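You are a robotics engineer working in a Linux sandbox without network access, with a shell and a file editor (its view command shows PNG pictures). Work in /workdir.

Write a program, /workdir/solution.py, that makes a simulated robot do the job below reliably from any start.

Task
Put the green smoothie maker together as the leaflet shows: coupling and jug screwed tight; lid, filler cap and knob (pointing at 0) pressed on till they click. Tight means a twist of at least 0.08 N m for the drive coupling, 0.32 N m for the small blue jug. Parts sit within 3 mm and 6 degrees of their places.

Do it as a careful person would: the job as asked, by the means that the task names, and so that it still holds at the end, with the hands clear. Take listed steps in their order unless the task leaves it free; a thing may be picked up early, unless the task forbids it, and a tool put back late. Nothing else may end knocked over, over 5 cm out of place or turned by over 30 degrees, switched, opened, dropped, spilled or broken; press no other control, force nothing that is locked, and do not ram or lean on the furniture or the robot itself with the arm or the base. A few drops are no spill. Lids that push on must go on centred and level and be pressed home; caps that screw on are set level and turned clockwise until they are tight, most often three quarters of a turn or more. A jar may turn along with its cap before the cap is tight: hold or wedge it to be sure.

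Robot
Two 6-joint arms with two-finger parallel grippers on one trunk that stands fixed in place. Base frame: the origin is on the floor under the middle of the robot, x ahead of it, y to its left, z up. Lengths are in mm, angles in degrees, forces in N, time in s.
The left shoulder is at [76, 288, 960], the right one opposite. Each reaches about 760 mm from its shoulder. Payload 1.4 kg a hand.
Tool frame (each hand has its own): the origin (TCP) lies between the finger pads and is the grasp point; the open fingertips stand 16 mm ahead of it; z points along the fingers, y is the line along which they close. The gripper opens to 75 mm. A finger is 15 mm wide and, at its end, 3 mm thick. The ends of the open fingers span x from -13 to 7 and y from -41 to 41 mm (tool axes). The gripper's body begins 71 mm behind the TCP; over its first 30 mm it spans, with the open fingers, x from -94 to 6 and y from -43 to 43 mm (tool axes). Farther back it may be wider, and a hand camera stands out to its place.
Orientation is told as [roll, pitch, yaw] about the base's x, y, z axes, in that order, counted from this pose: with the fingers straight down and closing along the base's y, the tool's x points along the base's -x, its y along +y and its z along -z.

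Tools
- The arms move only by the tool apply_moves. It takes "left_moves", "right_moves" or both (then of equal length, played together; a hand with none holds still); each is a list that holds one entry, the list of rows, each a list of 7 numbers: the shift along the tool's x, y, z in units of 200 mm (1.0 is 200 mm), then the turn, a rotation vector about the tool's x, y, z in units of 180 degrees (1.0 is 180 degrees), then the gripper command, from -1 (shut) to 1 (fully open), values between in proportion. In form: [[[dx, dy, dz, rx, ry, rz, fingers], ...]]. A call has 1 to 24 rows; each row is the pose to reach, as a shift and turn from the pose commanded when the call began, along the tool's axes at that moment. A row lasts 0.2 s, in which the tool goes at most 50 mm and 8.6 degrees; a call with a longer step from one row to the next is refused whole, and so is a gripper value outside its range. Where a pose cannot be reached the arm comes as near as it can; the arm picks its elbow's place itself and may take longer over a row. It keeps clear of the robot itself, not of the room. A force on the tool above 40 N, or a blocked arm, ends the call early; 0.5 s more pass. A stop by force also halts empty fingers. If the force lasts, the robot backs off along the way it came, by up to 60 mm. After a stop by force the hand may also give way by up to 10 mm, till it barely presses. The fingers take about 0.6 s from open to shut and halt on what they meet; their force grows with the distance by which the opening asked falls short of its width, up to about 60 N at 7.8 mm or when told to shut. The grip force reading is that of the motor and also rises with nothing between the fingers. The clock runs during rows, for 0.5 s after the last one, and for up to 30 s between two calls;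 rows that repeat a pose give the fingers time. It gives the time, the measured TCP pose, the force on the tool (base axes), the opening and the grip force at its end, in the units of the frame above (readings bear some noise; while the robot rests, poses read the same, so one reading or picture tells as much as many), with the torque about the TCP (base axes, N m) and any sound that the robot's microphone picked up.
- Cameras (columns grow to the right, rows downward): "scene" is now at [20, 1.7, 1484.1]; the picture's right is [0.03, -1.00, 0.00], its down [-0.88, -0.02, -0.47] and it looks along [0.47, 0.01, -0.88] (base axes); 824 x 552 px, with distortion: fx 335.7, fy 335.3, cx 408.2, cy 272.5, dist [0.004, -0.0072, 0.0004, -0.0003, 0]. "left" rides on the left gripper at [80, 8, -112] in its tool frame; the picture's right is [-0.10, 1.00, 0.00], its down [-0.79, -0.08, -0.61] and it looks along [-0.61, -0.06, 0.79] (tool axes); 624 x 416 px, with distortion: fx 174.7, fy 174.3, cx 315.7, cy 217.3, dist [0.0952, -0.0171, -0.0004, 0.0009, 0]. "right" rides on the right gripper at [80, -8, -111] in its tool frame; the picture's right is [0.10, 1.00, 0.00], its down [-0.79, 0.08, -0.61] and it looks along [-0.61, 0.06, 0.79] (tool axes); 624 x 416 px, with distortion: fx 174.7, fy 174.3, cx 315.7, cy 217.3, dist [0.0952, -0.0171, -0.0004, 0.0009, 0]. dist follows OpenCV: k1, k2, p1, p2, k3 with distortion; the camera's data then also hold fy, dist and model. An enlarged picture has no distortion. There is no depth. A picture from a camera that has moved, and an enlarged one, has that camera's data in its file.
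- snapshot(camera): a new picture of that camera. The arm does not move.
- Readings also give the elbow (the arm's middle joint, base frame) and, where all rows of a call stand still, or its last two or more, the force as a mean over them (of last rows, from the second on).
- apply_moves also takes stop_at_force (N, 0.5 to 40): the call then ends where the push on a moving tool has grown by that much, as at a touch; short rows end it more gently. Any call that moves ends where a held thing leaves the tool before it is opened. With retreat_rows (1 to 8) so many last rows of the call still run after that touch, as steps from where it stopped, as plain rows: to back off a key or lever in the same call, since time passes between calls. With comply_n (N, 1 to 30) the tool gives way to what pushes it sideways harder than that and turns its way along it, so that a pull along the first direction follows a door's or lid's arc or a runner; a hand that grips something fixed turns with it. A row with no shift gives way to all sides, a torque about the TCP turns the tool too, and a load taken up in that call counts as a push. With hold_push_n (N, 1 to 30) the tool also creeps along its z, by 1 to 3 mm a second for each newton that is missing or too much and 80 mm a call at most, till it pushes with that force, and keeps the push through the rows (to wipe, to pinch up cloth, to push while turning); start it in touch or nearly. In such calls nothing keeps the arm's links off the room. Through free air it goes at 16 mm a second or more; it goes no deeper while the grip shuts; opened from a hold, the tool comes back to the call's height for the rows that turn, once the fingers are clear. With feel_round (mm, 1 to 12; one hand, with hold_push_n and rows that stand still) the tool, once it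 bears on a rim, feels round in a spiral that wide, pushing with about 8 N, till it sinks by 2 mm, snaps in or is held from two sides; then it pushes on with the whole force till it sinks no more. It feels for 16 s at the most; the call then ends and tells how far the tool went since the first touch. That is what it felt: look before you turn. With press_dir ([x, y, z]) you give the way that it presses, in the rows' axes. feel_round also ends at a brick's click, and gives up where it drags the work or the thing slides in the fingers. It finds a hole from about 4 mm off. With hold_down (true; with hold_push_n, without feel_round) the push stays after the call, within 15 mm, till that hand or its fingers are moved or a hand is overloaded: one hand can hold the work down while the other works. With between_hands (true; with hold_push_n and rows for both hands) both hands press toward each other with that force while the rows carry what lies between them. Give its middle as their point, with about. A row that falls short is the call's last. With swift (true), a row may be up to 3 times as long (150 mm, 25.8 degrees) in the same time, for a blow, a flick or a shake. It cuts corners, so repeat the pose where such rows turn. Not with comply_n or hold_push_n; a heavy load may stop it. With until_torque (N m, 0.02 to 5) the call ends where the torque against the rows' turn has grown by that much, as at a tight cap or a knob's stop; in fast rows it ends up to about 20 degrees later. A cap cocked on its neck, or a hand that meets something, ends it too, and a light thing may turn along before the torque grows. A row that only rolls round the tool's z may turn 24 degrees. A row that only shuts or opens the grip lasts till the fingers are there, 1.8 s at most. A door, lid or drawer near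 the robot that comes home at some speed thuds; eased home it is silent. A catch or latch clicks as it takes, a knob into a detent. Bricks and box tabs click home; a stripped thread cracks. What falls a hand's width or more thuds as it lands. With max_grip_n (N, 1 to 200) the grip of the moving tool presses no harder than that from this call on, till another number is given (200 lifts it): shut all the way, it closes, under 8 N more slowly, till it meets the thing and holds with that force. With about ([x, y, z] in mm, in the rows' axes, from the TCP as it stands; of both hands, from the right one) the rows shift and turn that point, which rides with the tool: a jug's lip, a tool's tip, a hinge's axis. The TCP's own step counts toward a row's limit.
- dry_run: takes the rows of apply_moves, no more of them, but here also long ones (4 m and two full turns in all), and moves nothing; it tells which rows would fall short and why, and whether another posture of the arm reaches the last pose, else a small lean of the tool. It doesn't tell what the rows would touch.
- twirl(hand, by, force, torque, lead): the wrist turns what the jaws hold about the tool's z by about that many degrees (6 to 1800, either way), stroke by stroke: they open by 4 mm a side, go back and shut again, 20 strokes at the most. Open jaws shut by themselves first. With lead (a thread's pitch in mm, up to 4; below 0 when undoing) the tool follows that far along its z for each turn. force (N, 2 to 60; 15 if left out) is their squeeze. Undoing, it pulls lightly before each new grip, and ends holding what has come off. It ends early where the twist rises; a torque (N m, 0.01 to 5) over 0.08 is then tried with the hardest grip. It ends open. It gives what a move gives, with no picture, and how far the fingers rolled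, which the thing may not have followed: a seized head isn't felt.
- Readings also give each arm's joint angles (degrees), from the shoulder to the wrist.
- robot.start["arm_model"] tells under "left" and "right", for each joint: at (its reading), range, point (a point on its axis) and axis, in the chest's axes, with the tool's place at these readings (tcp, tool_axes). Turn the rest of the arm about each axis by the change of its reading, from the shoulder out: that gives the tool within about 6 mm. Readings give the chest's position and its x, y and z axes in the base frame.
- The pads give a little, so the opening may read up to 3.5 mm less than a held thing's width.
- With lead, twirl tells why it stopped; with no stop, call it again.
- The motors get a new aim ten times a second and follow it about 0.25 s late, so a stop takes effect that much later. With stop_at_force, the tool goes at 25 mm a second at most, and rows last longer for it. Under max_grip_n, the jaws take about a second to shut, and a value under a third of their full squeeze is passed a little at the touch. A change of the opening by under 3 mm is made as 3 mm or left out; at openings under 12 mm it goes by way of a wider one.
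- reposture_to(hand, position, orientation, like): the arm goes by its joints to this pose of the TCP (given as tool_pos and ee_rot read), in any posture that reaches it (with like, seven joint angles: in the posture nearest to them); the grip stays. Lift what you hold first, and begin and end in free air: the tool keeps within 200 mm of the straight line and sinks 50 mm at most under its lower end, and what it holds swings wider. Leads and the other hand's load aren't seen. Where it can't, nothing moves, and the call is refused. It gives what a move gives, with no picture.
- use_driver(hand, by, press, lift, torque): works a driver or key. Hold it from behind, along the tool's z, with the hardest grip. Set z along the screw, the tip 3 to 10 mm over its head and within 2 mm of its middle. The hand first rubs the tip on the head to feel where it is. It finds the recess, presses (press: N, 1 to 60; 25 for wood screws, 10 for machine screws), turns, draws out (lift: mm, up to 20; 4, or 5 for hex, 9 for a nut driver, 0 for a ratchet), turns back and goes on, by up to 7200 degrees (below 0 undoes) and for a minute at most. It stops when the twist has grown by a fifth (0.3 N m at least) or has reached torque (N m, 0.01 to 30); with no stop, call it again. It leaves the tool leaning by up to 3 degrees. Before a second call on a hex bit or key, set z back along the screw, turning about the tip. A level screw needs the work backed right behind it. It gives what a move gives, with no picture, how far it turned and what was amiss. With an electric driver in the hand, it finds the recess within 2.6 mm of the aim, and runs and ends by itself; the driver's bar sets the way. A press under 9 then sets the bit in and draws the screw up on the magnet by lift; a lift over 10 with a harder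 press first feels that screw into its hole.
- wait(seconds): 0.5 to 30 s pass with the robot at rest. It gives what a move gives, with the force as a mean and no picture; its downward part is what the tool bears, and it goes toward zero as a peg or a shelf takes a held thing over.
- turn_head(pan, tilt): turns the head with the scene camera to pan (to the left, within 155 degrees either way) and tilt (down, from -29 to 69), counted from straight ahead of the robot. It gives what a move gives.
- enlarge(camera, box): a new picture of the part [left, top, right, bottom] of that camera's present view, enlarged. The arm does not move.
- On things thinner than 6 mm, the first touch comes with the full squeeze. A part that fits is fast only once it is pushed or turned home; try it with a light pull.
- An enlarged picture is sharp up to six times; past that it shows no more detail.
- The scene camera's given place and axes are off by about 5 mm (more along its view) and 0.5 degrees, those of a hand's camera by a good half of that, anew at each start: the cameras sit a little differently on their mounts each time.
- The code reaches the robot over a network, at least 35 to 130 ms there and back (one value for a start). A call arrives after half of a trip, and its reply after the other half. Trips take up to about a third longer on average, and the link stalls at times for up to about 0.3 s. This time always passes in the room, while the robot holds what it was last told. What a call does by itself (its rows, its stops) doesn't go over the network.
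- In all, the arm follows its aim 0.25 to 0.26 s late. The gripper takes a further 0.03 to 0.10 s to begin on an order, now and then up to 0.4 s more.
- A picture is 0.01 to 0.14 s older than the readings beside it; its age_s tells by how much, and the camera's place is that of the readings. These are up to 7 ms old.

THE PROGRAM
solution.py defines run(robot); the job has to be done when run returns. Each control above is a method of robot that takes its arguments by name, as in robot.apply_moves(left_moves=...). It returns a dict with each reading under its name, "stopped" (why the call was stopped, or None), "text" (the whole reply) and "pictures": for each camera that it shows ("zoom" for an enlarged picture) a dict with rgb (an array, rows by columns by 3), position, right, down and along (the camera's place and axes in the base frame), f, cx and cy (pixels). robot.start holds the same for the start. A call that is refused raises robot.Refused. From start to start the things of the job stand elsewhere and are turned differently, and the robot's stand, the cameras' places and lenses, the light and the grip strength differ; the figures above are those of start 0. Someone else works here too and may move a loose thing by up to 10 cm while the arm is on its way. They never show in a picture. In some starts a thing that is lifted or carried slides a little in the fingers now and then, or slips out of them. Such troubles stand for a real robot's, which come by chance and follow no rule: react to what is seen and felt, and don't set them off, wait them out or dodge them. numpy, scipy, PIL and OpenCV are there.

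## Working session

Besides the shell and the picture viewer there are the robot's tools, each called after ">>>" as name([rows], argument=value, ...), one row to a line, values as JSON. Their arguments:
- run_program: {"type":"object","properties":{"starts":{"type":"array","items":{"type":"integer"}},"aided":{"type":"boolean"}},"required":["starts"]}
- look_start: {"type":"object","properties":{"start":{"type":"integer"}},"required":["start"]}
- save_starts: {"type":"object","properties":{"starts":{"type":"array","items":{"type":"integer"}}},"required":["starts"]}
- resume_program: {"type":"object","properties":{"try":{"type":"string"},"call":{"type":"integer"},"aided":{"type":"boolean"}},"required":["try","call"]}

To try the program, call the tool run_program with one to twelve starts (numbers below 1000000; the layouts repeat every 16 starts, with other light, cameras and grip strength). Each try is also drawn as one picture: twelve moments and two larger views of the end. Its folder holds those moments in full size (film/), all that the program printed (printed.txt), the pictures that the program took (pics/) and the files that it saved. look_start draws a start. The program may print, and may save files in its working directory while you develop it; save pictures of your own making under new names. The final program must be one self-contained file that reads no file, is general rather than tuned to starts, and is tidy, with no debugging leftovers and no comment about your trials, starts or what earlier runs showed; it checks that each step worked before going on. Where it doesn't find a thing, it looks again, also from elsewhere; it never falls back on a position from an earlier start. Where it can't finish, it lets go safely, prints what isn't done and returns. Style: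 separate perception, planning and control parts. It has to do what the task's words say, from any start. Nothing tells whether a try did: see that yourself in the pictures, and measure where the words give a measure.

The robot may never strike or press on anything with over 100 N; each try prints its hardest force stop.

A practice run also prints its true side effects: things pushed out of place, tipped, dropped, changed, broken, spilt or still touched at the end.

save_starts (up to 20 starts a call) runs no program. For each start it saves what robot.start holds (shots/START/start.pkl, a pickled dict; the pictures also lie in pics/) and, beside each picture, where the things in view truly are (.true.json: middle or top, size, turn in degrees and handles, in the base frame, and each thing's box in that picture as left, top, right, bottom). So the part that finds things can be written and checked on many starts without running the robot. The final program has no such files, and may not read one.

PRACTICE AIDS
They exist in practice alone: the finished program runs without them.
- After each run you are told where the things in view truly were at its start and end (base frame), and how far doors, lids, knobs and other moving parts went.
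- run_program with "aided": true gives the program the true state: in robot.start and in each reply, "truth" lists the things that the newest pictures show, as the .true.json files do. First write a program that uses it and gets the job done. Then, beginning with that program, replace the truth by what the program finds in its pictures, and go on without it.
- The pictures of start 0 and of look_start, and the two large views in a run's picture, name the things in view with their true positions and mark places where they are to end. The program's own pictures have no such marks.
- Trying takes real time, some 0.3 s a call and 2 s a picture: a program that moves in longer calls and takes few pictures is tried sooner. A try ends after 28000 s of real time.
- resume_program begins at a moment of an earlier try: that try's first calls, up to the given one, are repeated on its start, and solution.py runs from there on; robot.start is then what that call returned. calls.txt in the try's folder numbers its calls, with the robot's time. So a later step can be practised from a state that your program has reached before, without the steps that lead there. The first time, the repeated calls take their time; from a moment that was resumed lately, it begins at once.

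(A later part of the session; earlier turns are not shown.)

```bash
cd /workdir && cat src/a_head.py src/f_kin.py src/h_control.py
```

```text
"""Puts the smoothie maker together in the leaflet's order.

Lengths are in mm and angles in degrees. The file has these parts: geometry,
part models, perception, planning, control and the job's steps.
"""
import cv2
import numpy as np
from scipy.ndimage import gaussian_filter1d
from scipy.optimize import least_squares
from scipy.spatial.transform import Rotation


class Trouble(Exception):
    """A step did not go as planned."""


# =============================================================================
# Geometry
# =============================================================================

UP = np.array([0.0, 0.0, 1.0])
TOOL_DOWN = np.diag([-1.0, 1.0, -1.0])


def unit(v):
    v = np.asarray(v, float)
    return v / (np.linalg.norm(v, axis=-1, keepdims=True) + 1e-12)


def wrap(angle, period=360.0):
    return (angle + period / 2) % period - period / 2


def rot(vector):
    return Rotation.from_rotvec(np.radians(np.asarray(vector, float))).as_matrix()


def rot_vector(matrix):
    return np.degrees(Rotation.from_matrix(matrix).as_rotvec())


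def rot_z(angle):
    c, s = np.cos(np.radians(angle)), np.sin(np.radians(angle))
    return np.array([[c, -s, 0], [s, c, 0], [0, 0, 1.0]])


def rot_between(a, b):
    axis = np.cross(a, b)
    return rot(unit(axis) * np.degrees(np.arctan2(np.linalg.norm(axis), np.dot(a, b))))


def heading(angle):
    return rot_z(angle)[:, 0]


def circle(radius, count=12):
    return np.array([radius * heading(a) for a in np.arange(count) * 360 / count])


def bearing(v):
    return np.degrees(np.arctan2(v[1], v[0]))


class Pose:
    """A rigid transform."""

    def __init__(self, p=(0, 0, 0), R=None):
        self.p = np.array(p, float)
        self.R = np.eye(3) if R is None else np.array(R, float)

    def __matmul__(self, other):
        if isinstance(other, Pose):
            return Pose(self.p + self.R @ other.p, self.R @ other.R)
        return np.asarray(other, float) @ self.R.T + self.p

    @property
    def inv(self):
        return Pose(-self.R.T @ self.p, self.R.T)

    @property
    def yaw(self):
        return bearing(rot_between(self.R[:, 2], UP) @ self.R[:, 0])

    @property
    def tilt(self):
        return np.degrees(np.arccos(np.clip(self.R[2, 2], -1, 1)))

    def shifted(self, by):
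        return Pose(self.p + by, self.R)

    def raised(self, by):
        return self.shifted(UP * by)

    def turned(self, vector, about):
        R = rot(vector)
        return Pose(about + R @ (self.p - about), R @ self.R)

    def toward(self, other, share):
        turn = rot((1 - share) * rot_vector(self.R @ other.R.T))
        return Pose(self.p + share * (other.p - self.p), turn @ other.R)

    def gap(self, other):
        """Distance and angle to another pose."""
        return np.linalg.norm(other.p - self.p), np.linalg.norm(rot_vector(other.R @ self.R.T))


def upright(p, yaw=0.0):
    return Pose(p, rot_z(yaw))



# =============================================================================
# Geometry of the arms
# =============================================================================

JOINT_LOW = np.array([-140.0, -88, 28, -88, -88, -118])
JOINT_HIGH = np.array([140.0, 118, 175, 88, 88, 118])
UPPER_ARM, FOREARM, FOREARM_BEND = 264.0, np.hypot(245, 60), np.arctan2(60, 245)
WRIST, HAND, TCP_OFFSET = 74.0, 166.3, 44.0


def tool_axes(yaw, lean):
    """The tool with its closing line level, leaning so that the fingers point toward yaw."""
    return rot_z(yaw) @ rot([0, -lean, 0]) @ TOOL_DOWN


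class Linkage:
    """One arm's joints: swing, shoulder, elbow, wrist pitch, wrist yaw and roll."""

    def __init__(self, side):
        self.root = np.array([60.0, 300.0 * side, 960.0])

    def chain(self, joints):
        """The tool's pose, and a point and the axis of each joint."""
        swing, shoulder, elbow, pitch, yaw, roll = np.radians(joints)
        out = np.array([np.cos(swing), np.sin(swing), 0])
        side = np.array([-np.sin(swing), np.cos(swing), 0])
        fore = shoulder + elbow - FOREARM_BEND
        dip = shoulder + elbow + pitch - np.pi / 2
        ahead = np.cos(dip) * out - np.sin(dip) * UP
        under = -np.sin(dip) * out - np.cos(dip) * UP
        at_shoulder = self.root + 20 * out
        at_elbow = at_shoulder + UPPER_ARM * (np.sin(shoulder) * out + np.cos(shoulder) * UP)
        at_pitch = at_elbow + FOREARM * (np.sin(fore) * out + np.cos(fore) * UP)
        at_yaw = at_pitch + WRIST * ahead
        z = np.cos(yaw) * ahead + np.sin(yaw) * side
        level = np.cos(yaw) * side - np.sin(yaw) * ahead
        x, y = np.cos(roll) * under + np.sin(roll) * level, np.cos(roll) * level - np.sin(roll) * under
        pose = Pose(at_yaw + HAND * z + TCP_OFFSET * x, np.array([x, y, z]).T)
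        points = np.array([self.root, at_shoulder, at_elbow, at_pitch, at_yaw, at_yaw])
        return pose, points, np.array([UP, side, side, side, -under, z])

    def forward(self, joints):
        return self.chain(joints)[0]

    def jacobian(self, joints, point):
        """Shift of a point in the hand (mm) and turn of the hand, for a radian of each joint."""
        _, points, axes = self.chain(joints)
        return np.vstack([np.cross(axes, point - points).T, axes.T])

    def inverse(self, pose, least_elbow=0.0):
        """The joint angles for a pose; out of reach, the arm is stretched toward it as far as the elbow may."""
        x, z = pose.R[:, 0], pose.R[:, 2]
        wrist = pose.p - HAND * z - TCP_OFFSET * x - self.root
        swing = np.arctan2(wrist[1], wrist[0])
        out = np.array([np.cos(swing), np.sin(swing), 0])
        side = np.array([-np.sin(swing), np.cos(swing), 0])
        yaw = np.arcsin(np.clip(z @ side, -1, 1))
        dip = np.arctan2(-z[2], z @ out)
        r, h = wrist @ out - 20 - WRIST * np.cos(dip), wrist[2] + WRIST * np.sin(dip)
        bend = np.arccos(np.clip((r * r + h * h - UPPER_ARM ** 2 - FOREARM ** 2) / (2 * UPPER_ARM * FOREARM), -1, 1))
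        bend = max(bend, np.radians(least_elbow) - FOREARM_BEND)
        shoulder = np.arctan2(r, h) - np.arctan2(FOREARM * np.sin(bend), UPPER_ARM + FOREARM * np.cos(bend))
        elbow = bend + FOREARM_BEND
        ahead = np.cos(dip) * out - np.sin(dip) * UP
        under = -np.sin(dip) * out - np.cos(dip) * UP
        roll = np.arctan2(x @ (np.cos(yaw) * side - np.sin(yaw) * ahead), x @ under)
        return np.degrees([swing, shoulder, elbow, dip - shoulder - elbow + np.pi / 2, yaw, roll])


# =============================================================================
# Control
# =============================================================================


def tool_reading(reply, name):
    roll, pitch, yaw = reply[name + "_ee_rot"]
    return Pose(reply[name + "_tool_pos"], rot_z(yaw) @ rot([0, pitch, 0]) @ rot([roll, 0, 0]) @ TOOL_DOWN)


def between(start, end, step, turn):
    """Poses along the straight way from start (left out) to end."""
    distance, angle = start.gap(end)
    count = max(1, int(np.ceil(max(distance / step, angle / turn) - 1e-6)))
    return [start.toward(end, k / count) for k in range(1, count + 1)]


def pushing(pose, point, force, twist=0.0):
    """The load about the TCP that pushes down through a point and twists clockwise."""
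    return np.concatenate([-force * UP, np.cross(point - pose.p, -force * UP) / 1000 - twist * UP])


def zoom_box(picture, local, radii):
    """The 3:2 box of a camera's plain picture that shows spheres given in the camera's frame."""
    height, width = picture["rgb"].shape[:2]
    depth = np.maximum(local[:, 2:], 20.0)
    flat = np.clip(local[:, :2] / depth, -1.8, 1.8)
    square = np.sum(flat ** 2, axis=1, keepdims=True)
    k1, k2 = picture["dist"][:2]
    pixels = flat * (1 + k1 * square + k2 * square ** 2) * picture["f"] + [picture["cx"], picture["cy"]]
    spans = np.reshape(radii, (-1, 1)) * picture["f"] * np.sqrt(1 + square) / depth
    low, high = np.maximum((pixels - spans).min(axis=0), 0), np.minimum((pixels + spans).max(axis=0), [width, height])
    half = np.clip(np.max((high - low) / [3, 2]), height / 12, height / 2 - 1) * np.array([1.5, 1])
    middle = np.clip((low + high) / 2, half, [width, height] - half)
    return [int(v) for v in (*(middle - half), *(middle + half))]


class Head:
    """Looks at the table with the scene camera."""

    def __init__(self, robot):
        self.robot, self.lens = robot, None

    def glance(self):
        self.robot.turn_head(pan=0, tilt=57)
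        self.lens = self.robot.snapshot(camera="scene")["pictures"]["scene"]
        return self.look(WORKTOP[::10, ::10].reshape(-1, 3), 25)

    def look(self, points, radii):
        box = zoom_box(self.lens, camera_pose(self.lens).inv @ np.atleast_2d(points), radii)
        return View(self.robot.enlarge(camera="scene", box=box)["pictures"]["zoom"])


class Arm:
    """Moves one hand to true poses, through soft joints that have friction, and looks with its camera."""

    STIFFNESS = np.array([80.0, 80.0, 80.0, 10.0, 10.0, 10.0])
    SAG = np.array([0.0, 0.0, -0.25, 0.2, 0.0, 0.0])
    FRICTION = np.array([0.22, 0.72, 0.55, 0.3, 0.3, 0.3])
    PLAY = np.array([0.16, 0.0, 0.0, 0.0, 0.0, 0.0])

    def __init__(self, robot, name):
        self.robot, self.name = robot, name
        self.side = 1 if name == "left" else -1
        self.linkage = Linkage(self.side)
        self.clicks, self.emptied = 0, False
        self.ways, self.burden = None, (np.zeros(3), 0.0)
        self.read(robot.start)
        self.command, self.opening, self.load = self.reading, self.width, np.zeros(6)
        self.lens = robot.start["pictures"][name]
        self.mount = self.reading.inv @ camera_pose(self.lens)
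        self.calibration = Calibration(self.side, self.mount)

    def read(self, reply):
        self.reading = tool_reading(reply, self.name)
        self.place = {"position": reply[self.name + "_tool_pos"], "orientation": reply[self.name + "_ee_rot"],
                      "like": reply[self.name + "_joint angles"]}
        self.width = reply[self.name + "_grip_width"]
        self.force, self.torque = np.array(reply[self.name + "_wrist_force"]), np.array(reply[self.name + "_torque"])
        self.emptied |= "left the tool" in (reply.get("stopped") or "")
        self.clicks += any(word in line for line in reply["text"].lower().splitlines() if "heard" in line
                           for word in ("snap", "click"))

    @property
    def lag(self):
        """How far each joint's aim lies beyond its reading."""
        return self.linkage.inverse(self.command) - self.linkage.inverse(self.reading)

    @property
    def joints(self):
        """The joint readings, less the play that the motors have taken up."""
        return self.linkage.inverse(self.reading) - self.PLAY * np.clip(self.lag / 0.2, -1, 1)

    @property
    def pose(self):
        return self.calibration.tool(self.joints)

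    def glance(self):
        return View(self.robot.snapshot(camera=self.name)["pictures"][self.name], self.calibration.camera(self.joints))

    def look(self, points, radii):
        """An enlarged picture of what lies within the radii of the points, taken at rest."""
        for _ in range(3):
            local = self.calibration.camera(self.joints).inv @ np.atleast_2d(points)
            picture = self.robot.enlarge(camera=self.name, box=zoom_box(self.lens, local, radii))["pictures"]["zoom"]
            before, self.reading = self.reading, camera_pose(picture) @ self.mount.inv
            if before.gap(self.reading)[0] < 1.2:
                break
            self.send([self.command])
        view = View(picture, self.calibration.camera(self.joints))
        view.joints = self.joints
        return view

    def send(self, commands, **options):
        """Runs commanded poses as rows."""
        rows = []
        for command in commands:
            rows += between(rows[-1] if rows else self.command, command, 49.0, 8.4)
        for first in range(0, len(rows), 24):
            steps = [self.command.inv @ row for row in rows[first:first + 24]]
            grip = float(np.clip(self.opening / 37.5 - 1, -1, 1))
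            moves = [[[*map(float, step.p / 200), *map(float, rot_vector(step.R) / 180), grip] for step in steps]]
            reply = self.robot.apply_moves(**{self.name + "_moves": moves}, **options)
            self.read(reply)
            if reply.get("stopped") or "out of reach" in reply["text"]:
                self.command, self.load, self.ways = self.reading, np.zeros(6), None
                if not reply.get("stopped"):
                    self.read(self.robot.reposture_to(hand=self.name, **self.place))
                raise Trouble((reply.get("stopped") or "the arm can't get there").split(";")[0])
            self.command = rows[first + len(steps) - 1]

    def rest(self):
        self.send([self.command] * 3)

    def strain(self, joints, load):
        """How far the joints' aims must lead for the hand to exert a force (N) and a torque about the TCP (N m)."""
        jacobian = self.linkage.jacobian(joints, self.linkage.forward(joints).p)
        return np.degrees(jacobian.T @ (load * [1e-3, 1e-3, 1e-3, 1, 1, 1]) / self.STIFFNESS)

    def bear_weight(self, point=(0, 0, 0), weight=0.0):
        self.burden = (point, weight)

    def carrying(self, pose):
        """The load that bears the burden: a weight at a point in the hand."""
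        return pushing(pose, pose @ self.burden[0], -self.burden[1])

    def aims(self, poses, load):
        """Commands that lead each joint by its friction and its share of the load, to pass through the poses."""
        joints, offsets = self.joints, self.calibration.offsets
        band = self.FRICTION + self.PLAY
        lead = self.linkage.inverse(self.command) - joints - self.SAG - self.strain(joints, self.load)
        lead = np.clip(lead, -band, band)
        commands = []
        for count, pose in enumerate(poses, 1):
            target = self.calibration.linkage.inverse(pose, JOINT_LOW[2] - 3 + offsets[2]) - offsets
            way, travel = np.sign(target - joints), np.abs(target - joints)
            lead += np.minimum(travel / (0.2 * band), 1) ** 2 * way * np.maximum(band - way * lead, 0)
            share = self.load + (load - self.load) * min(1, count / min(len(poses), 6))
            commands.append(self.linkage.forward(target + lead + self.SAG + self.strain(target, share)))
            joints = target
        return commands

    def move(self, *poses, step=35.0, turn=6.5, load=None):
        """Moves along straight ways through the poses, exerting a load."""
        load = (np.zeros(6) if load is None else np.array(load, float)) + self.carrying(poses[-1])
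        path = [self.pose]
        for pose in poses:
            path += between(path[-1], pose, step, turn)
        path += path[-1:] * (int(np.linalg.norm(load - self.load) / 4) + 2 - len(path))
        commands = self.aims(path[1:], load)
        self.load, self.ways = load, None
        self.send(commands)

    def settle(self, pose):
        """Creeps until the TCP is at the pose's place."""
        for _ in range(4):
            off = pose.p - self.pose.p
            if np.linalg.norm(off) < 1.2:
                break
            self.creep(self.pose.p, [[*0.9 * off, 0]])
        self.relax()

    def relax(self):
        """Takes the joints' aims back to where they bear the burden and nothing else."""
        self.load, self.ways = self.carrying(self.pose), None
        self.send([self.linkage.forward(self.joints + self.SAG + self.strain(self.joints, self.load))])

    def creep(self, point, steps, push=0.0):
        """Shifts a point in the hand by small steps (x, y, z, turn) and leans on what it meets with push N.

        Only the wrist and the shoulder move; the swing and the elbow stay put in their friction.
        """
        joints, aim = self.joints, self.linkage.inverse(self.command)
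        if self.ways is None:
            rest = joints + self.SAG + self.strain(joints, self.load)
            self.ways = np.clip((aim - rest) / self.FRICTION, -1, 1) * [0, 1, 0, 1, 1, 1]
            aim = rest + self.ways * self.FRICTION
        load = pushing(self.pose, point, push) + self.carrying(self.pose)
        aim += self.strain(joints, load - self.load)
        jacobian = np.radians(self.calibration.linkage.jacobian(joints + self.calibration.offsets, point)[[0, 1, 2, 5]])
        jacobian[3] = np.degrees(jacobian[3])
        commands, ways = [], self.ways
        for step in np.array(steps, float):
            change = np.zeros(6)
            change[1] = np.linalg.solve(jacobian[:, [1, 3, 4, 5]], step)[0]
            change[1] *= change[1] * step[2] < 0
            change[3:] = np.linalg.solve(jacobian[[0, 1, 3], 3:], (step - jacobian @ change)[[0, 1, 3]])
            turned = np.where(np.abs(change) > 0.04, np.sign(change), ways)
            aim = aim + change + (turned - ways) * self.FRICTION
            commands.append(self.linkage.forward(aim))
            ways = turned
        self.load, self.ways = load, ways
        self.send(commands)

    def set_opening(self, opening, **options):
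        self.opening, self.emptied = opening, False
        self.send([self.command], **options)
```

```bash
cd /workdir && cat src/i_hand.py
```

```text
# =============================================================================
# Control: what a hand does with the things
# =============================================================================

# A thread is in its last turn where it resists with the first torque (N m), and at its stop where it resists with the
# second or has resisted for that many degrees. Both torques lie well above what is asked, as the joints' friction is in them.
THREADS = {"coupling": (0.22, 0.36, 12.0), "jug": (0.45, 0.8, 18.0)}


class Hand:
    """Takes, carries, sets in, turns and presses parts with one arm, checking by its camera."""

    VANTAGES = ((0, 35, 70, 95), (0, 15, 120, 110), (40, 30, 40, 75), (-40, 30, 40, 75), (0, 55, 0, 80))
    LOOKOUTS = ((285, 190, 935, -10), (360, 340, 960, 5), (420, 90, 1000, 10), (520, 300, 980, 25))

    def __init__(self, robot, name, scene):
        self.arm, self.scene = Arm(robot, name), scene
        self.planner = Planner(self.arm.calibration)
        self.mount_known = self.calibrated = False
        self.part = self.home = self.grasp = None

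    @property
    def part_pose(self):
        return self.arm.pose @ self.scene.held[self.part]

    @property
    def spheres(self):
        spheres = hand_spheres(max(self.arm.opening, self.arm.width), self.arm.side)
        return np.vstack([spheres, part_spheres(self.part, self.scene.held[self.part])]) if self.part else spheres

    def travel(self, pose):
        self.arm.move(*self.planner.route(self.arm.pose, pose, self.spheres, self.scene.around()), pose)

    def park(self):
        pose = Pose([230, 430 * self.arm.side, 1000], tool_axes(0, 0))
        if self.arm.pose.gap(pose)[0] > 30:
            self.travel(pose)

    # ---- looking ----

    def inspect(self, name, *spheres, **options):
        return self.scene.inspect(self.arm, name, *spheres, **options)

    def locate(self, name, **options):
        """Finds a thing anew; the coupling on its shaft is found by the collar round it."""
        if name != "coupling" or name not in self.scene.mounted:
            return self.inspect(name, **options)
        self.inspect(*COLLAR, **options)
        return self.scene.things[name]

    def calibrate(self, vantages=VANTAGES):
        """Looks at the fingers and, from several sides, at the base to learn where the hand truly is."""
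        calibration = self.arm.calibration
        calibration.add_landmark(self.scene.things["base"])
        self.arm.opening, hits, misses = 75, 0, 0
        for vantage in vantages:
            pose = self.planner.vantage(self.scene.things["base"] @ (COLLAR_TOP * UP), *vantage, self.scene.around())
            if pose is None:
                continue
            self.travel(pose)
            if not self.mount_known:
                self.mount_known = calibration.fit_mount(self.arm.look(self.arm.pose.p, 48), self.arm.width)
            rough = len(calibration.sightings) < 2
            view, fit = self.scene.sight(self.arm, "base", reach=40 if rough else 16 if hits else 25, tilt=5 if rough else 3)
            if fit.quality > 0.75:
                calibration.note(view, fit)
                self.scene.update("base", calibration.landmark())
            hits, misses = hits + (fit.quality > 0.75), misses + (fit.quality <= 0.75)
            if misses > 1:
                break
        self.calibrated = len(calibration.sightings) > 2
        if misses > 1 or not (hits and self.calibrated):
            raise Trouble("the base is not where it was")

    def search(self, name):
        """Looks for a thing on the worktop from several places; tells whether it was found."""
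        known = {other: pose for other, pose in self.scene.around(name).items() if other in SHAPES}
        self.arm.opening = 75
        for x, y, z, lean in self.LOOKOUTS:
            lookout = Pose([x, y * self.arm.side, z], tool_axes(0, lean))
            if self.planner.margin(lookout) > 3 and room(self.spheres, [lookout], self.scene.around())[0] > 20:
                self.travel(lookout)
                pose = find(self.arm, self.arm.glance(), name, self.scene.shape(name, whole=True), known)
                if pose:
                    self.scene.discover(name, pose)
                    return True
        return False

    def examine(self, name, where_it_is):
        """Looks at a part on its seat, first from where the hand is if so asked, then from two sides.

        For each look it gives whether the host was seen and the part's pose as seen from the seat, or None.
        """
        shape, watch = SHAPES[name], SEATS[name].watch
        for swing in (None, 0, 35)[not where_it_is:]:
            if swing is not None:
                pose = self.planner.vantage(self.scene.seat(name) @ (shape.height * UP), swing, 25, 30 + 1.5 * shape.radius,
                                            45 + 0.1 * shape.height, self.scene.around())
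                if pose is None:
                    continue
                self.arm.opening = 75
                self.travel(pose)
            _, host = self.scene.sight(self.arm, *watch, reach=10 if swing is None else 22)
            if host.quality >= 0.7:
                self.scene.update(watch[0], host.pose)
            _, fit = self.scene.sight(self.arm, name, reach=6 if swing is None else 10, tilt=4)
            found = self.scene.seat(name).inv @ fit.pose if fit.quality >= self.scene.SURE else None
            log('examine', name, fp(found), self.arm.robot.tinfo(name), self.arm.robot.tinfo('base'))  # dev
            yield host.quality >= 0.7, found

    # ---- taking and letting go ----

    def approach(self, name, grasp):
        """Brings the open hand over a thing and looks; tells whether it lies as it was thought to."""
        grip, expected = GRIPS[name], self.scene.things[name]
        self.arm.opening = grip.opening
        pose = grip.pose(expected, *grasp).raised(top_of(name) - grip.height + 14)
        self.travel(pose if name in self.scene.mounted and name != "base" else pose @ Pose((0, 0, -18)))
        try:
            found = self.locate(name, reach=25, tilt=max(2.0, expected.tilt))
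        except Trouble:
            if name not in self.scene.mounted:
                del self.scene.things[name]
            raise
        return expected.gap(found)[0] < 12 and (name not in MARKED or abs(wrap(expected.yaw - found.yaw)) < 6)

    def seize(self, name, plan):
        """Grips a thing. plan gives a grasp and an aim, or None; the aim is handed on, or None if there was no plan."""
        for _ in range(3):
            choice = plan()
            if choice is None:
                return None
            if self.approach(name, choice[0]):
                break
        self.grip(name, choice[0])
        return choice[1]

    def grip(self, name, grasp):
        """Lowers the open fingers round a thing that they are over and shuts them."""
        grip, tilt = GRIPS[name], 1.5 + (self.scene.things[name].tilt > 3) * 2.5
        hover = grip.pose(self.scene.things[name], *grasp).raised(top_of(name) - grip.height + 6)
        if hover.gap(self.arm.pose)[0] > 10:
            self.arm.move(hover)
            self.locate(name, tilt=tilt)
        pose = grip.pose(self.scene.things[name], *grasp)
        if self.planner.margin(pose) < -1:
            raise Trouble(f"the {name} is out of reach")
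        self.arm.move(pose.raised(3), step=7)
        self.arm.settle(pose)
        log('reach', name, self.arm.pose.p - pose.p)  # dev
        self.arm.set_opening(0, max_grip_n=grip.force)
        if self.arm.width < 20 and not grip.wall:
            raise Trouble(f"the fingers have missed the {name}")
        self.home = self.locate(name, tilt=2 * tilt)
        self.part, self.grasp = name, grasp
        self.scene.held[name] = self.arm.pose.inv @ self.home

    def take(self, name, plan):
        """Lifts a loose part as planned, see seize."""
        aim = self.seize(name, plan)
        if aim is not None:
            self.arm.bear_weight(self.scene.held[name] @ (top_of(name) / 2 * UP), GRIPS[name].weight)
            self.arm.move(self.arm.pose.raised(25), step=10)
            self.check_hold()
        return aim

    def check_hold(self):
        """Finds where the part sits in the fingers; it may have slid in them or out of them."""
        for reach, tilt in ((8, 3), (16, 10)):
            _, fit = self.scene.sight(self.arm, self.part, reach=reach, tilt=tilt)
            if fit.quality >= self.scene.SURE:
                self.scene.held[self.part] = self.arm.pose.inv @ fit.pose
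                return
        raise Trouble(f"the {self.part} has slipped")

    def lower(self):
        """Lets the held part down until it rests."""
        for _ in range(6):
            before = self.arm.pose.p[2]
            self.arm.creep(self.part_pose.p, [[0, 0, -2, 0]] * 2)
            if before - self.arm.pose.p[2] < 1.5:
                break
        self.arm.bear_weight()

    def put_down(self, place):
        pose = place @ self.scene.held[self.part].inv
        self.travel(pose.raised(20))
        self.arm.move(pose.raised(3), step=6)
        self.lower()
        self.scene.things[self.part] = place
        self.let_go()

    def let_go(self):
        """Opens the fingers and draws them up off the part."""
        name, grip = self.part, GRIPS[self.part]
        self.scene.things[name] = upright(self.scene.things[name].p, self.part_pose.yaw)
        self.forget_part()
        self.arm.relax()
        self.arm.set_opening(14 if name == "ring" else grip.opening)
        self.arm.move(self.arm.pose.raised(top_of(name) - grip.height + 12), step=10)

    def forget_part(self):
        del self.scene.held[self.part]
        self.part = None
        self.arm.bear_weight()

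    def put_back(self):
        """Sets a loose part down where it came from; one that has caught on its seat stays there."""
        if self.part is None or self.part in self.scene.mounted:
            return
        if self.arm.emptied:
            self.scene.dropped(self.part, self.part_pose)
            return self.forget_part()
        start = self.arm.pose
        self.arm.move(start.raised(16), step=5)
        if self.arm.pose.p[2] - start.p[2] < 7 and self.planner.margin(start.raised(16)) > 0:
            self.arm.move(start, step=5)
            self.scene.things[self.part] = self.part_pose
            self.scene.mounted.append(self.part)
        else:
            self.put_down(self.home)

    def release(self):
        """Opens the hand, whatever state it is in, and lifts it clear."""
        if self.part:
            return self.let_go()
        if self.arm.opening == 0:
            self.arm.set_opening(max(24, self.arm.width + 14))
        if room(self.spheres, [self.arm.pose], self.scene.around())[0] < 3:
            self.arm.move(self.arm.pose.raised(25), step=10)

    def pull(self, way):
        """Slides the base over the table by its collar, or by the foot that stands in the collar."""
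        name = "foot" if "foot" in self.scene.mounted else "base"
        if self.seize(name, lambda: self.planner.drag(name, self.scene, way)) is not None:
            base = self.scene.things["base"]
            self.arm.move(self.arm.pose.shifted(way), load=[*9 * unit(way), 0, 0, 0], step=10)
            self.scene.update("base", upright(base.p + (self.part_pose.p - self.home.p) * [1, 1, 0],
                                              base.yaw + wrap(self.part_pose.yaw - self.home.yaw)))
            self.let_go()

    # ---- setting in ----

    def gauge(self, seat, keyed=False):
        """How far the held part is from its seat (x, y, z, yaw), by a picture of the host."""
        spec = SEATS[self.part]
        self.inspect(*spec.watch, reach=6)
        seat, part = self.scene.things[spec.host] @ seat, self.part_pose
        report(self, seat, 'gauge')  # dev
        return np.append(part.p - seat.p, wrap(part.yaw - seat.yaw) * keyed)

    def set_in(self, turn):
        """Carries the held part over its seat and steers it in."""
        name, spec = self.part, SEATS[self.part]
        seat = spec.pose @ upright((0, 0, 0), turn)
        far = unit(self.scene.held[name].inv.p * [-1, -1, 0])
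        if spec.tip:
            seat = seat @ Pose().turned(spec.tip * np.cross(UP, far), SHAPES[name].radius * far).shifted(-1.5 * far)

        def over(rise):
            return (self.scene.things[spec.host] @ seat).raised(spec.entry + rise) @ self.scene.held[name].inv

        clear = max(22.0, TABLE + COLLAR_TOP + 16 - self.scene.seat(name).p[2] - spec.entry)
        for rise in (clear, 22, 22):
            self.travel(over(rise))
            self.inspect(*spec.watch, reach=20)
            self.check_hold()
            if self.planner.margin(over(8)) < -1:
                raise Trouble(f"the seat of the {name} is out of reach")
            if self.arm.pose.gap(over(22))[0] < 12:
                break
        self.arm.move(over(8), step=8)
        if not (self.steer(seat, spec) or self.feel_round(seat, spec)):
            raise Trouble(f"the {name} does not go in")
        if spec.tip:
            down = self.gauge(seat)[2] - 3
            self.arm.creep(self.part_pose.p, [[*(self.part_pose.R @ far)[:2] * 1.2, -down / 2, 0]] * 2)
        else:
            self.lower()
        self.scene.things[name] = self.scene.seat(name, turn)
        self.scene.mounted.append(name)
        self.grasp = (bearing(self.arm.pose.R[:, 1]) - 90, *self.grasp[1:])

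    def steer(self, seat, spec):
        """Lowers the part in small steps while keeping it over its seat; tells whether it went in."""
        for _ in range(12):
            off = self.gauge(seat, bool(spec.period))
            high, true = off[2] - spec.entry, np.linalg.norm(off[:2]) < 0.5 and abs(off[3]) < 0.7
            if high < -1.5:
                break
            down = high + 4 if true and high < 2.5 or high < 0.4 else max(0.0, 0.7 * (high - 1.2))
            self.arm.creep(self.part_pose.p, [[-off[0], -off[1], 0, -off[3]], [0, 0, -down / 2, 0], [0, 0, -down / 2, 0]])
            if down > high:
                break
        self.check_hold()
        return self.gauge(seat)[2] - spec.entry < -1.5

    def feel_round(self, seat, spec):
        """Slides the part in a spiral on the host's rim until it sinks."""
        way = [[*(0.8 + a / 600) * heading(a)[:2], 0, 3 * bool(spec.period) * np.sin(np.radians(0.31 * a))]
               for a in np.arange(0, 73) * 36.0]
        steps = np.diff(np.vstack([np.zeros(4), way]), axis=0)
        for first in range(0, 72, 12):
            self.arm.creep(self.part_pose.p, steps[first:first + 12], 0.7)
            if self.gauge(seat)[2] - spec.entry < -1.5:
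                return True
        return False

    # ---- fastening ----

    def take_hold(self, name, angle):
        """Grips a part on its seat, unless it is in the hand, so that it can be turned toward that angle."""
        if self.part is None:
            self.seize(name, lambda: (self.planner.stroke(name, self.scene, angle), angle))

    def leaning(self, pose, force):
        """The load that leans on the held part, through its axis as far as the grip allows."""
        axis = (pose @ self.scene.held[self.part]).p
        return pushing(pose, axis + (pose.p - axis) * (0.5 if GRIPS[self.part].wall else 0.0), force)

    def press(self):
        """Presses the held part harder and harder until it clicks."""
        heard, rest = self.arm.clicks, self.arm.pose
        for force in range(8, 50, 4):
            self.arm.move(self.arm.pose.raised(-1), load=self.leaning(self.arm.pose, force))
            log('press', force, fp(self.part_pose), self.arm.robot.tinfo(self.part), self.arm.robot.tinfo('base'))  # dev
            if self.arm.clicks > heard:
                self.scene.fastened.add(self.part)
            if self.arm.clicks > heard or self.arm.force[2] > 34:
                break
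        self.arm.move(rest)

    def twist(self, angle):
        """Turns the held part on its seat as far toward that angle as the arm can; tells how far that is."""
        angle = self.planner.free_way(self.part, self.scene, self.grasp, angle)
        self.turn_about(self.arm.pose, self.part_pose.p, 0, angle, 1.0)
        self.grasp = (self.grasp[0] + angle, *self.grasp[1:])
        return angle

    def turn_about(self, start, axis, begin, end, push):
        poses = [start.turned(a * UP, axis) for a in np.linspace(begin, end, int(abs(end - begin) / 3) + 2)[1:]]
        self.arm.move(*poses, load=self.leaning(poses[-1], push))

    def resistance(self, axis):
        """The torque (N m) against a clockwise turn about an upright axis."""
        return self.arm.torque[2] + np.cross(self.arm.pose.p - axis, self.arm.force)[2] / 1000

    def screw(self, resisted):
        """Turns the held part clockwise for one stroke, or till it is tight; keeps count of the degrees that it has resisted."""
        start, axis, (firm, hard, enough) = self.arm.pose, self.part_pose.p, THREADS[self.part]
        stroke = -self.planner.free_way(self.part, self.scene, self.grasp, -120)
        turned, torque = 0.0, firm * (resisted > 0)
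        while turned < stroke and resisted < enough:
            step = min(stroke - turned, 3.0 if torque > 0.7 * firm else 8.0)
            self.turn_about(start, axis, -turned, -turned - step, 2.0)
            turned, torque = turned + step, self.resistance(axis)
            if torque > hard:
                self.arm.rest()
                torque = self.resistance(axis)
            resisted = enough if torque > hard else resisted + 3 if torque > firm else max(0, resisted - 3 * (turned > 6))
            log('turn %.0f' % turned, 'hand %.1f' % rot_vector(self.arm.pose.R @ start.R.T)[2], 'T %.2f' % torque, resisted, self.part_pose.p - axis, self.arm.robot.tinfo(self.part)[-30:], 'base %.0f' % self.arm.robot.true('base').yaw if self.arm.robot.true('base') else '')  # dev
        if resisted >= enough:
            self.scene.fastened.add(self.part)
        return resisted
```

```bash
cd /workdir && cat src/g_plan.py src/j_job.py
```

```text
# =============================================================================
# Planning: clearance, grasps and routes
# =============================================================================

# What each thing fills: tubes (inner radius, outer radius, bottom, top) and boxes (low corner, high corner).
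BULK = {
    "base": ([(0, 63, 0, 55), (0, 57, 55, 82), (0, 50, 82, COLLAR_FLOOR), (COLLAR_IN, COLLAR_OUT, 90, COLLAR_TOP)],
             [((40, -43, 0), (134.5, 43, 34.5))]),
    "knob": ([(0, 16, 0, 18)], []),
    "coupling": ([(0, 15, 0, 12)], []),
    "foot": ([(0, 35, 0, FOOT_FLOOR), (31, 35, 0, 32)], [((-45, -7, 0), (45, 7, 10))]),
    "ring": ([(23, 30, 0, 4)], []),
    "jug": ([(0, 44, 0, 35), (42, 50, 35, 95), (49, 53, 95, 125), (52, 55, 125, 150)], [((48, -7, 46), (99, 7, 138))]),
    "lid": ([(0, 58, 0, 15), (18, 26, 0, 30)], []),
    "cap": ([(0, 22, 0, 28)], []),
    "mounting plate": ([], [((-70, -405, 875), (157, 405, 900))]),
    "table": ([], [((-2000, -2000, 0), (2000, 2000, TRAY))]),
}
HAND_BODY = np.array([(x, y, -88, 19) for x in (-78, -44, -10) for y in (-32, 0, 32)] + [(-44, 0, z, 38) for z in (-125, -165, -205)])


def top_of(name):
    return max(tube[3] for tube in BULK[name][0])


def clearance(spheres, things):
    """The least gap between spheres (..., n, 4) and the named things at their poses."""
    points, least = spheres[..., :3], np.inf
    for name, pose in things.items():
        local = pose.inv @ points
        flat = np.stack([np.hypot(local[..., 0], local[..., 1]), local[..., 2]], axis=-1)
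        tubes, boxes = BULK[name]
        spans = [(flat, (r0 or -r1, z0), (r1, z1)) for r0, r1, z0, z1 in tubes] + [(local, *box) for box in boxes]
        for where, low, high in spans:
            outside = np.maximum(np.subtract(low, where), where - high)
            gap = np.linalg.norm(np.maximum(outside, 0), axis=-1) + np.minimum(outside.max(axis=-1), 0)
            least = np.minimum(least, (gap - spheres[..., 3]).min(axis=-1))
    return least


def hand_spheres(opening, side, tip_allowance=0.0):
    """Spheres (x, y, z, radius) that cover the hand, in the tool's frame."""
    spheres = []
    for back in (0, 7, 15, 24, 35, 48, 63, 80):
        radius = -tip_allowance * max(0, 1 - back / 30)
        for x in np.linspace(-7 - 0.9 * back, 7, 2 + back // 14):
            for y in (opening / 2, opening / 2 + min(3 + 0.36 * back, 26)):
                spheres += [(x, y, 16 - back, radius), (x, -y, 16 - back, radius)]
    return np.array([*spheres, *HAND_BODY, (84, 8 * side, -117, 24), (45, 0, -130, 16)], float)


def part_spheres(name, held):
    """Points on the outside of a held part, in the tool's frame."""
    tubes, boxes = BULK[name]
    points = [r * heading(a) + z * UP for _, r, *ends in tubes for z in ends for a in range(0, 360, 30)]
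    points += [corner for box in boxes for edge in box_edges(*box) for corner in edge]
    return np.hstack([held @ np.array(points), np.zeros((len(points), 1))])


def placed(spheres, poses):
    return np.array([np.hstack([pose @ spheres[:, :3], spheres[:, 3:]]) for pose in poses])


def room(spheres, poses, things):
    """The clearance of the hand's spheres at each pose; its body has to stay farther from the robot's plate."""
    return np.minimum(clearance(placed(spheres, poses), things), clearance(placed(HAND_BODY, poses), {"mounting plate": Pose()}) - 38)


class Grip:
    """How a part is taken, with the fingertips at that height: across its middle, or by its wall.

    The wall has that radius. Beyond the greatest lean the camera no longer sees the part's seat.
    """

    def __init__(self, opening, height, weight=0.0, wall=0.0, force=200, greatest_lean=90):
        self.opening, self.height, self.weight = opening, height, weight
        self.wall, self.force, self.greatest_lean = wall, force, greatest_lean

    def pose(self, part, yaw, lean, side=0, tip=0.0):
        """The tool's pose at a part, which may lie askew or is to be tipped with its far side down."""
        height = self.height + 0.2 * max(0, lean - 50)
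        axes, across = tool_axes(yaw, lean), side * self.wall * heading(yaw + 90)
        toe = axes @ [7 if lean >= 0 else -7, 0, 16]
        pose = Pose(part @ (height * UP) + across - (axes @ [1, 0, 9]) * [1, 1, 0] - toe[2] * UP, axes)
        if part.tilt > 4.5:
            pose = pose.turned(rot_vector(rot_between(UP, part.R[:, 2])), part @ (height * UP))
        return pose.turned(side * tip * heading(yaw), part.p - across) if tip else pose


GRIPS = {
    "base": Grip(32, COLLAR_FLOOR + 1, wall=40.4),
    "knob": Grip(44, 3),
    "coupling": Grip(46, 1.5),
    "foot": Grip(24, 22, weight=1.0, wall=33),
    "ring": Grip(24, 0.5, wall=26.25, force=15),
    "jug": Grip(40, 131, weight=2.0, wall=54, greatest_lean=40),
    "lid": Grip(72, 17.5, weight=0.6),
    "cap": Grip(62, 10.5),
}
YAWS = np.arange(-180, 180, 5)
LEANS = np.arange(-45, 75, 5)


def awkwardness(lean):
    """The more the tool leans, the lower its camera gets."""
    return max(0, lean - 25) ** 2 / 400


class Planner:
    """Chooses grasps and routes for one arm."""

    def __init__(self, calibration):
        self.calibration, self.side = calibration, calibration.side

    @property
    def linkage(self):
        return self.calibration.linkage

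    def margin(self, pose):
        """How far the joints stay from their limits at a pose; below zero it is out of reach."""
        joints = self.linkage.inverse(pose) - self.calibration.offsets
        return min(np.min(joints - JOINT_LOW), np.min(JOINT_HIGH - joints))

    def within_reach(self, pose):
        joints = self.linkage.inverse(pose, JOINT_LOW[2] + 3) - self.calibration.offsets
        return np.clip(joints, JOINT_LOW + 3, JOINT_HIGH - 3) + self.calibration.offsets

    def merits(self, name, part, lean, side, things, rise=35.0, tip=0.0):
        """How good each of YAWS is for holding the part at that pose; below zero it will not do."""
        poses = [GRIPS[name].pose(part, yaw, lean, side, tip) for yaw in YAWS]
        reach = np.array([min(self.margin(pose) - 5, self.margin(pose.raised(rise)) - 1) for pose in poses])
        merit = np.minimum(reach / 15, 1)
        near = np.flatnonzero(reach > 0)
        if len(near):
            gap = (room(hand_spheres(GRIPS[name].opening, self.side, 9), [poses[i] for i in near], things) - 3) / 8
            merit[near] = np.minimum(merit[near], gap) * 0.6 + 0.4 * merit[near] * (gap > 0)
        straight = np.cos(np.radians(YAWS - bearing(part.p - self.linkage.root)))
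        return np.where(merit > 0, merit + 0.1 * (1 + straight) + 0.15 * np.cos(np.radians(2 * lean - 30)), -1.0)

    def table(self, name, part, things, leans=LEANS, **options):
        sides = (-1, 1) if GRIPS[name].wall else (0,)
        return {(lean, side): self.merits(name, part, lean, side, things, **options) for lean in leans for side in sides}

    def route(self, start, end, spheres, things):
        """Poses from start to end by way of the joints, raised as far as it takes to stay clear."""
        wanted = min(18.0, *room(spheres, [start, end], things)) - 1
        best, widest = None, -np.inf
        for level in np.arange(min(start.p[2], end.p[2]), 1130, 25):
            stations = [self.linkage.inverse(start)]
            stations += [self.within_reach(pose.raised(level - pose.p[2])) for pose in (start, end) if level > pose.p[2]]
            stations.append(self.linkage.inverse(end))
            path = [self.linkage.forward(joints) for a, b in zip(stations, stations[1:])
                    for joints in np.linspace(a, b, int(np.abs(b - a).max() / 4) + 2)[1:]]
            gap = room(spheres, path, things).min()
            if gap > widest + 0.5:
                best, widest = path, gap
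            if gap >= wanted:
                break
        return best

    def vantage(self, point, swing, lean, back, up, things):
        """A pose within easy reach from which the hand's camera sees a point below the fingers."""
        yaw = bearing(point - self.linkage.root) + swing
        for extra in range(0, 50, 5):
            for rise in (0, 40, 80):
                pose = Pose(point + (up + rise) * UP - (back + extra) * heading(yaw), tool_axes(yaw, lean + extra))
                if self.margin(pose) > 10 and room(hand_spheres(75, self.side), [pose], things)[0] > 25:
                    return pose
        return None

    def seatings(self, name, scene):
        """The merits of the grasps in which a part can be set on its seat with the camera watching, if there are any."""
        puts = self.table(name, scene.seat(name), scene.around(name), rise=25, tip=SEATS[name].tip)
        least = min([lean for (lean, _), put in puts.items() if put.max() > 0.3], default=90)
        return {key: put for key, put in puts.items() if key[0] <= max(least, GRIPS[name].greatest_lean)}

    def transfer(self, name, scene, cost):
        """The grasp (yaw, lean, side) that suits both a part's place and its seat, and the part's turn on the seat.

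        cost gives, for turns on the seat, how unwelcome they are.
        """
        part, puts = scene.things[name], self.seatings(name, scene)
        if max(put.max() for put in puts.values()) < 0:
            raise Trouble(f"the seat of the {name} is out of reach")
        return common_grasp(self.table(name, part, scene.around()), puts, part.yaw - scene.seat(name).yaw, cost)

    def stopover(self, name, scene):
        """A grasp and a free place on the worktop for a part that can't go straight to its seat."""
        part, others = scene.things[name], scene.around(name)
        picks, seatings = self.table(name, part, scene.around()), self.seatings(name, scene)
        spots = [spot for spot in free_spots(name, scene) if spot[0] > 250 and np.hypot(*(spot - self.linkage.root)[:2]) < 570]
        for _ in range(6):
            if not spots:
                break
            spot = min(spots, key=lambda spot: np.linalg.norm(spot - part.p))
            spots = [other for other in spots if np.linalg.norm(other - spot) > 35]
            puts = self.table(name, upright(spot), others)
            there, onward = common_grasp(picks, puts, part.yaw, least=0.1), common_grasp(puts, seatings, 0, least=0.4)
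            if there and onward:
                return there[0], upright(spot, there[1])
        raise Trouble(f"the {name} and its seat are not both within reach")

    def stroke(self, name, scene, angle):
        """The grasp from which a seated part can be turned farthest toward that angle."""
        part = scene.things[name]
        starts = self.table(name, part, scene.around(), LEANS[::2], rise=20)
        ways = self.table(name, part, scene.around(name), LEANS[::2], rise=10)
        best = (-np.inf,)
        for key, start in starts.items():
            turn = np.minimum(free_turn(ways[key], int(np.sign(angle)) or 1), abs(angle))
            end = ways[key][(np.arange(len(YAWS)) + (np.sign(angle) * turn / 5).astype(int)) % len(YAWS)]
            score = np.where(start > 0, turn + 25 * (start + end) - 40 * awkwardness(key[0]), -np.inf)
            best = max(best, (score.max(), (YAWS[score.argmax()], *key)))
        log('stroke plan', name, best)  # dev
        if not np.isfinite(best[0]):
            raise Trouble(f"the {name} is out of reach")
        return best[1]

    def drag(self, name, scene, way):
        """The grasp on the collar or the foot by which the base can be slid that way, and the way; None if there is none."""
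        base, part = scene.things["base"], scene.things[name]
        there = {other: pose.shifted(way * (other in scene.mounted)) for other, pose in scene.around().items()}
        starts, ends = self.table(name, part, scene.around()), self.table(name, part.shifted(way), there)
        off_slot = (np.abs(wrap(YAWS - base.yaw, 180)) > 27) | (name != "base")
        scores = {key: np.minimum(starts[key], ends[key]) * off_slot for key in starts}
        key = max(scores, key=lambda key: scores[key].max())
        return ((YAWS[scores[key].argmax()], *key), way) if scores[key].max() > 0 else None

    def free_way(self, name, scene, grasp, angle):
        """How far toward that angle the hand can turn a seated part that it holds at that yaw, lean and side."""
        yaw, lean, side = grasp
        merits = self.merits(name, scene.seat(name), lean, side, scene.around(name), rise=10)
        free = free_turn(merits, int(np.sign(angle)) or 1)[np.argmin(np.abs(wrap(YAWS - yaw)))]
        return np.sign(angle) * min(free, abs(angle))


def common_grasp(picks, puts, turn, cost=np.zeros_like, least=0.0):
    """The best grasp that has some merit in both tables, and the part's turn after the move; None if there is none.

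    The part has the given turn if the hand keeps its yaw.
    """
    turns = wrap(turn + YAWS[None, :] - YAWS[:, None])
    best = (-np.inf,)
    for key in picks.keys() & puts.keys():
        pick, put = picks[key][:, None], puts[key][None, :]
        both = np.minimum(pick, put)
        score = np.where(both > least, both + 0.1 * (pick + put) - cost(turns) - awkwardness(key[0]), -np.inf)
        i, j = np.unravel_index(score.argmax(), score.shape)
        best = max(best, (score[i, j], (YAWS[i], *key), turns[i, j]))
    log('plan', best)  # dev
    return best[1:] if best[0] > -4 else None


def free_turn(merits, way):
    """For each of YAWS, by how many degrees the hand can go on turning that way."""
    free = [np.roll(merits, -way * k) > 0.2 for k in range(1, 25)]
    return 5 * np.cumprod(free, axis=0).sum(axis=0)


def free_spots(name, scene):
    """Places between those where things have stood that are level and leave room for a part."""
    hull = cv2.convexHull(np.float32(scene.places)[:, :2].copy())
    spots = np.array([spot for spot in WORKTOP[::4, ::4].reshape(-1, 3) if cv2.pointPolygonTest(hull, tuple(spot[:2]), False) > 0])
    stand, width = BULK[name][0][0][1], np.abs(part_spheres(name, Pose())[:, :2]).max()
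    disc = np.vstack([circle(radius, int(radius)) for radius in np.arange(4, stand + 20, 5)])
    spheres = np.hstack([spots + top_of(name) / 2 * UP, np.full((len(spots), 1), width + 12)])
    return spots[scene.worktop.plain(spots[:, None] + disc).all(axis=1) & (clearance(spheres[:, None], scene.around(name, "table")) > 0)]


def handier_way(scene):
    """By how much the base should be slid over the bare table so that both arms reach it well, if need be."""
    base = scene.things["base"]
    left, right = Linkage(1).root, Linkage(-1).root
    works = [(base.p, left), (base.p, right)] + [(base @ SHAFT, left)] * ("knob" not in scene.mounted)

    def stretch(way):
        return max(500, *(np.linalg.norm((point + way - root)[:2]) for point, root in works))

    outline = [(x, y, 0) for x in range(50, 147, 4) for y in (-44, 44)] + [(146, y, 0) for y in range(-44, 45, 4)]
    outline = base @ np.vstack([circle(62, 90), outline])
    best, least = None, min(stretch(0) - 15, 999 * (stretch(0) > 545))
    for direction in map(heading, range(100, 261, 4)):
        for distance in range(8, 230, 4):
            way = distance * direction
            if not scene.worktop.bare(outline + way).all():
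                break
            if stretch(way) + 0.1 * distance < least:
                best, least = way, stretch(way) + 0.1 * distance
    return best


# =============================================================================
# The job
# =============================================================================


class Job:
    """The leaflet's steps in their order; each is checked, and tried again after a fresh look if it fails."""

    ATTEMPTS = 8

    def __init__(self, robot):
        self.scene, self.head = Scene(), Head(robot)
        self.hands = [Hand(robot, name, self.scene) for name in ("left", "right")]
        self.mishaps = (Trouble, robot.Refused)
        self.up_to_date = False
        self.threaded = set()

    def run(self):
        steps = {"knob": self.fit_knob, "coupling": self.screw_on, "foot": self.set_in, "ring": self.set_in,
                 "jug": self.screw_on, "lid": self.press_on, "cap": self.press_on}
        to_do = list(steps)
        for name, step in steps.items():
            if self.attempt(step, name):
                to_do.remove(name)
                log('DONE', name)  # dev
            elif name not in self.scene.fastened:
                break
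        self.free_hands()
        print("Not done: " + ", ".join(to_do) if to_do else "The smoothie maker is put together.")

    def attempt(self, step, name):
        """Carries out a step, clearing up and looking round after each mishap; tells whether it worked."""
        for count in range(1, self.ATTEMPTS + 1):
            try:
                if not self.up_to_date:
                    self.look_round()
                if name not in self.scene.things or count % 3 == 0 and self.scene.on_worktop(name):
                    self.search(name)
                step(name)
                return True
            except self.mishaps as trouble:
                print(f"{name}: {trouble}")
                log('TROUBLE', name, trouble)  # dev
                self.free_hands()
                self.up_to_date = False
        return False

    def free_hands(self):
        for hand in self.hands:
            for action in (hand.put_back, hand.put_back, hand.release, hand.release, hand.park, hand.park):
                try:
                    action()
                except self.mishaps as trouble:
                    print(f"{hand.arm.name} hand: {trouble}")
                    log('TROUBLE free', trouble)  # dev

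    def use(self, hand):
        """Makes a hand the one at work and parks the other."""
        self.hands.sort(key=lambda other: other is not hand)
        self.hands[1].park()
        return hand

    def hand_for(self, name):
        """The hand at work, unless the other one is clearly nearer to a thing."""
        distances = [np.linalg.norm(hand.arm.linkage.root - self.scene.things[name].p) for hand in self.hands]
        return self.use(self.hands[int(distances[1] < distances[0] - 50 and self.hands[0].part is None)])

    def look_round(self):
        """Finds the things, brings the base within easy reach and has both hands learn where they truly are."""
        for hand in self.hands:
            hand.park()
        seen = survey(self.head, self.scene)
        if "base" not in self.scene.things:
            self.search("base")
        way = handier_way(self.scene) if "base" in seen and "jug" not in self.scene.mounted else None
        if way is not None:
            hand = self.hand_for("base")
            if not hand.calibrated:
                hand.calibrate()
            hand.pull(way)
            hand.calibrate(Hand.VANTAGES[2:4])
        for hand in self.hands[::-1]:
            if not hand.calibrated:
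                self.use(hand).calibrate()
        self.up_to_date = True

    def search(self, name):
        """Looks for a thing with the hands' cameras, beginning on the side where it was last."""
        hands = sorted(self.hands, key=lambda hand: -hand.arm.side * self.scene.sides.get(name, 1))
        if not any(self.use(hand).search(name) for hand in hands) and name not in self.scene.things:
            raise Trouble(f"the {name} can't be found")

    # ---- the steps ----

    def bring(self, name, cost=np.zeros_like):
        """Takes a part to its seat, unless it is there already, and gives the hand that is to go on with it.

        cost tells how unwelcome turns on the seat are. A part that can't go straight there is first set down on the way.
        """
        for _ in range(3):
            hand = self.hand_for(name)
            if name in self.scene.mounted:
                return hand
            turn = hand.take(name, lambda: hand.planner.transfer(name, self.scene, cost))
            if turn is not None:
                period = SEATS[name].period
                hand.set_in(turn - wrap(turn, period) if period and abs(wrap(turn, period)) < 3 else turn)
                return hand
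            self.look_round()
            hand = self.hand_for(name)
            hand.put_down(hand.take(name, lambda: hand.planner.stopover(name, self.scene)))
        raise Trouble(f"the {name} can't be brought to its seat")

    def check(self, hand, name, highest=2.5):
        """Lets go of a part and makes sure that it is on its seat; if it is not, it counts as loose again."""
        was_held, host_seen, last = hand.part is not None, False, None
        if was_held:
            hand.let_go()
        for seen, found in hand.examine(name, was_held):
            if found and np.linalg.norm(found.p[:2]) < 4 and -4 < found.p[2] < highest and found.tilt < 4:
                self.scene.things[name] = self.scene.seat(name) @ found
                return found
            host_seen, last = host_seen or seen, found or last
        if host_seen and name not in self.scene.fastened | self.threaded:
            self.scene.unmount(name, last)
        raise Trouble(f"the {name} does not sit right")

    def set_in(self, name):
        period = SEATS[name].period
        self.check(self.bring(name, lambda turns: 10.0 * (period and np.abs(wrap(turns, period)) > 2.6)), name)

    def fit_knob(self, name):
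        hand = self.bring(name, lambda turns: 0.6 * (np.abs(turns) > 2.6) + 0.5 * (np.abs(turns) > 100))
        for _ in range(8):
            if name in self.scene.fastened:
                break
            if hand.part is None:
                hand.take_hold(name, -self.check(hand, name, highest=8).yaw)
            hand.check_hold()
            askew = hand.gauge(SEATS[name].pose, keyed=True)[3]
            if abs(askew) < 1.5:
                self.press_home(hand, name)
            elif abs(askew + hand.twist(-askew)) > 1:
                hand.let_go()
        if abs(self.check(hand, name).yaw) > 6 or name not in self.scene.fastened:
            raise Trouble("the knob does not point at 0")

    def press_home(self, hand, name):
        """Presses a part until it clicks; one that a firm press leaves at its full depth has clicked unheard."""
        hand.take_hold(name, 0)
        hand.press()
        if name not in self.scene.fastened:
            if self.check(hand, name, highest=8).p[2] > 1:
                raise Trouble(f"the {name} does not click")
            self.scene.fastened.add(name)

    def press_on(self, name):
        hand = self.bring(name)
        if name not in self.scene.fastened:
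            self.press_home(hand, name)
        self.check(hand, name)

    def screw_on(self, name):
        hand, resisted = self.bring(name), 0
        if name not in self.threaded:
            self.check(hand, name, highest=8)
        for _ in range(16):
            if name in self.scene.fastened:
                return self.check(hand, name, highest=4)
            if hand.part:
                hand.let_go()
            hand.take_hold(name, -120)
            self.threaded.add(name)
            resisted = hand.screw(resisted)
        raise Trouble(f"the {name} does not get tight")


def run(robot):
    Job(robot).run()
```

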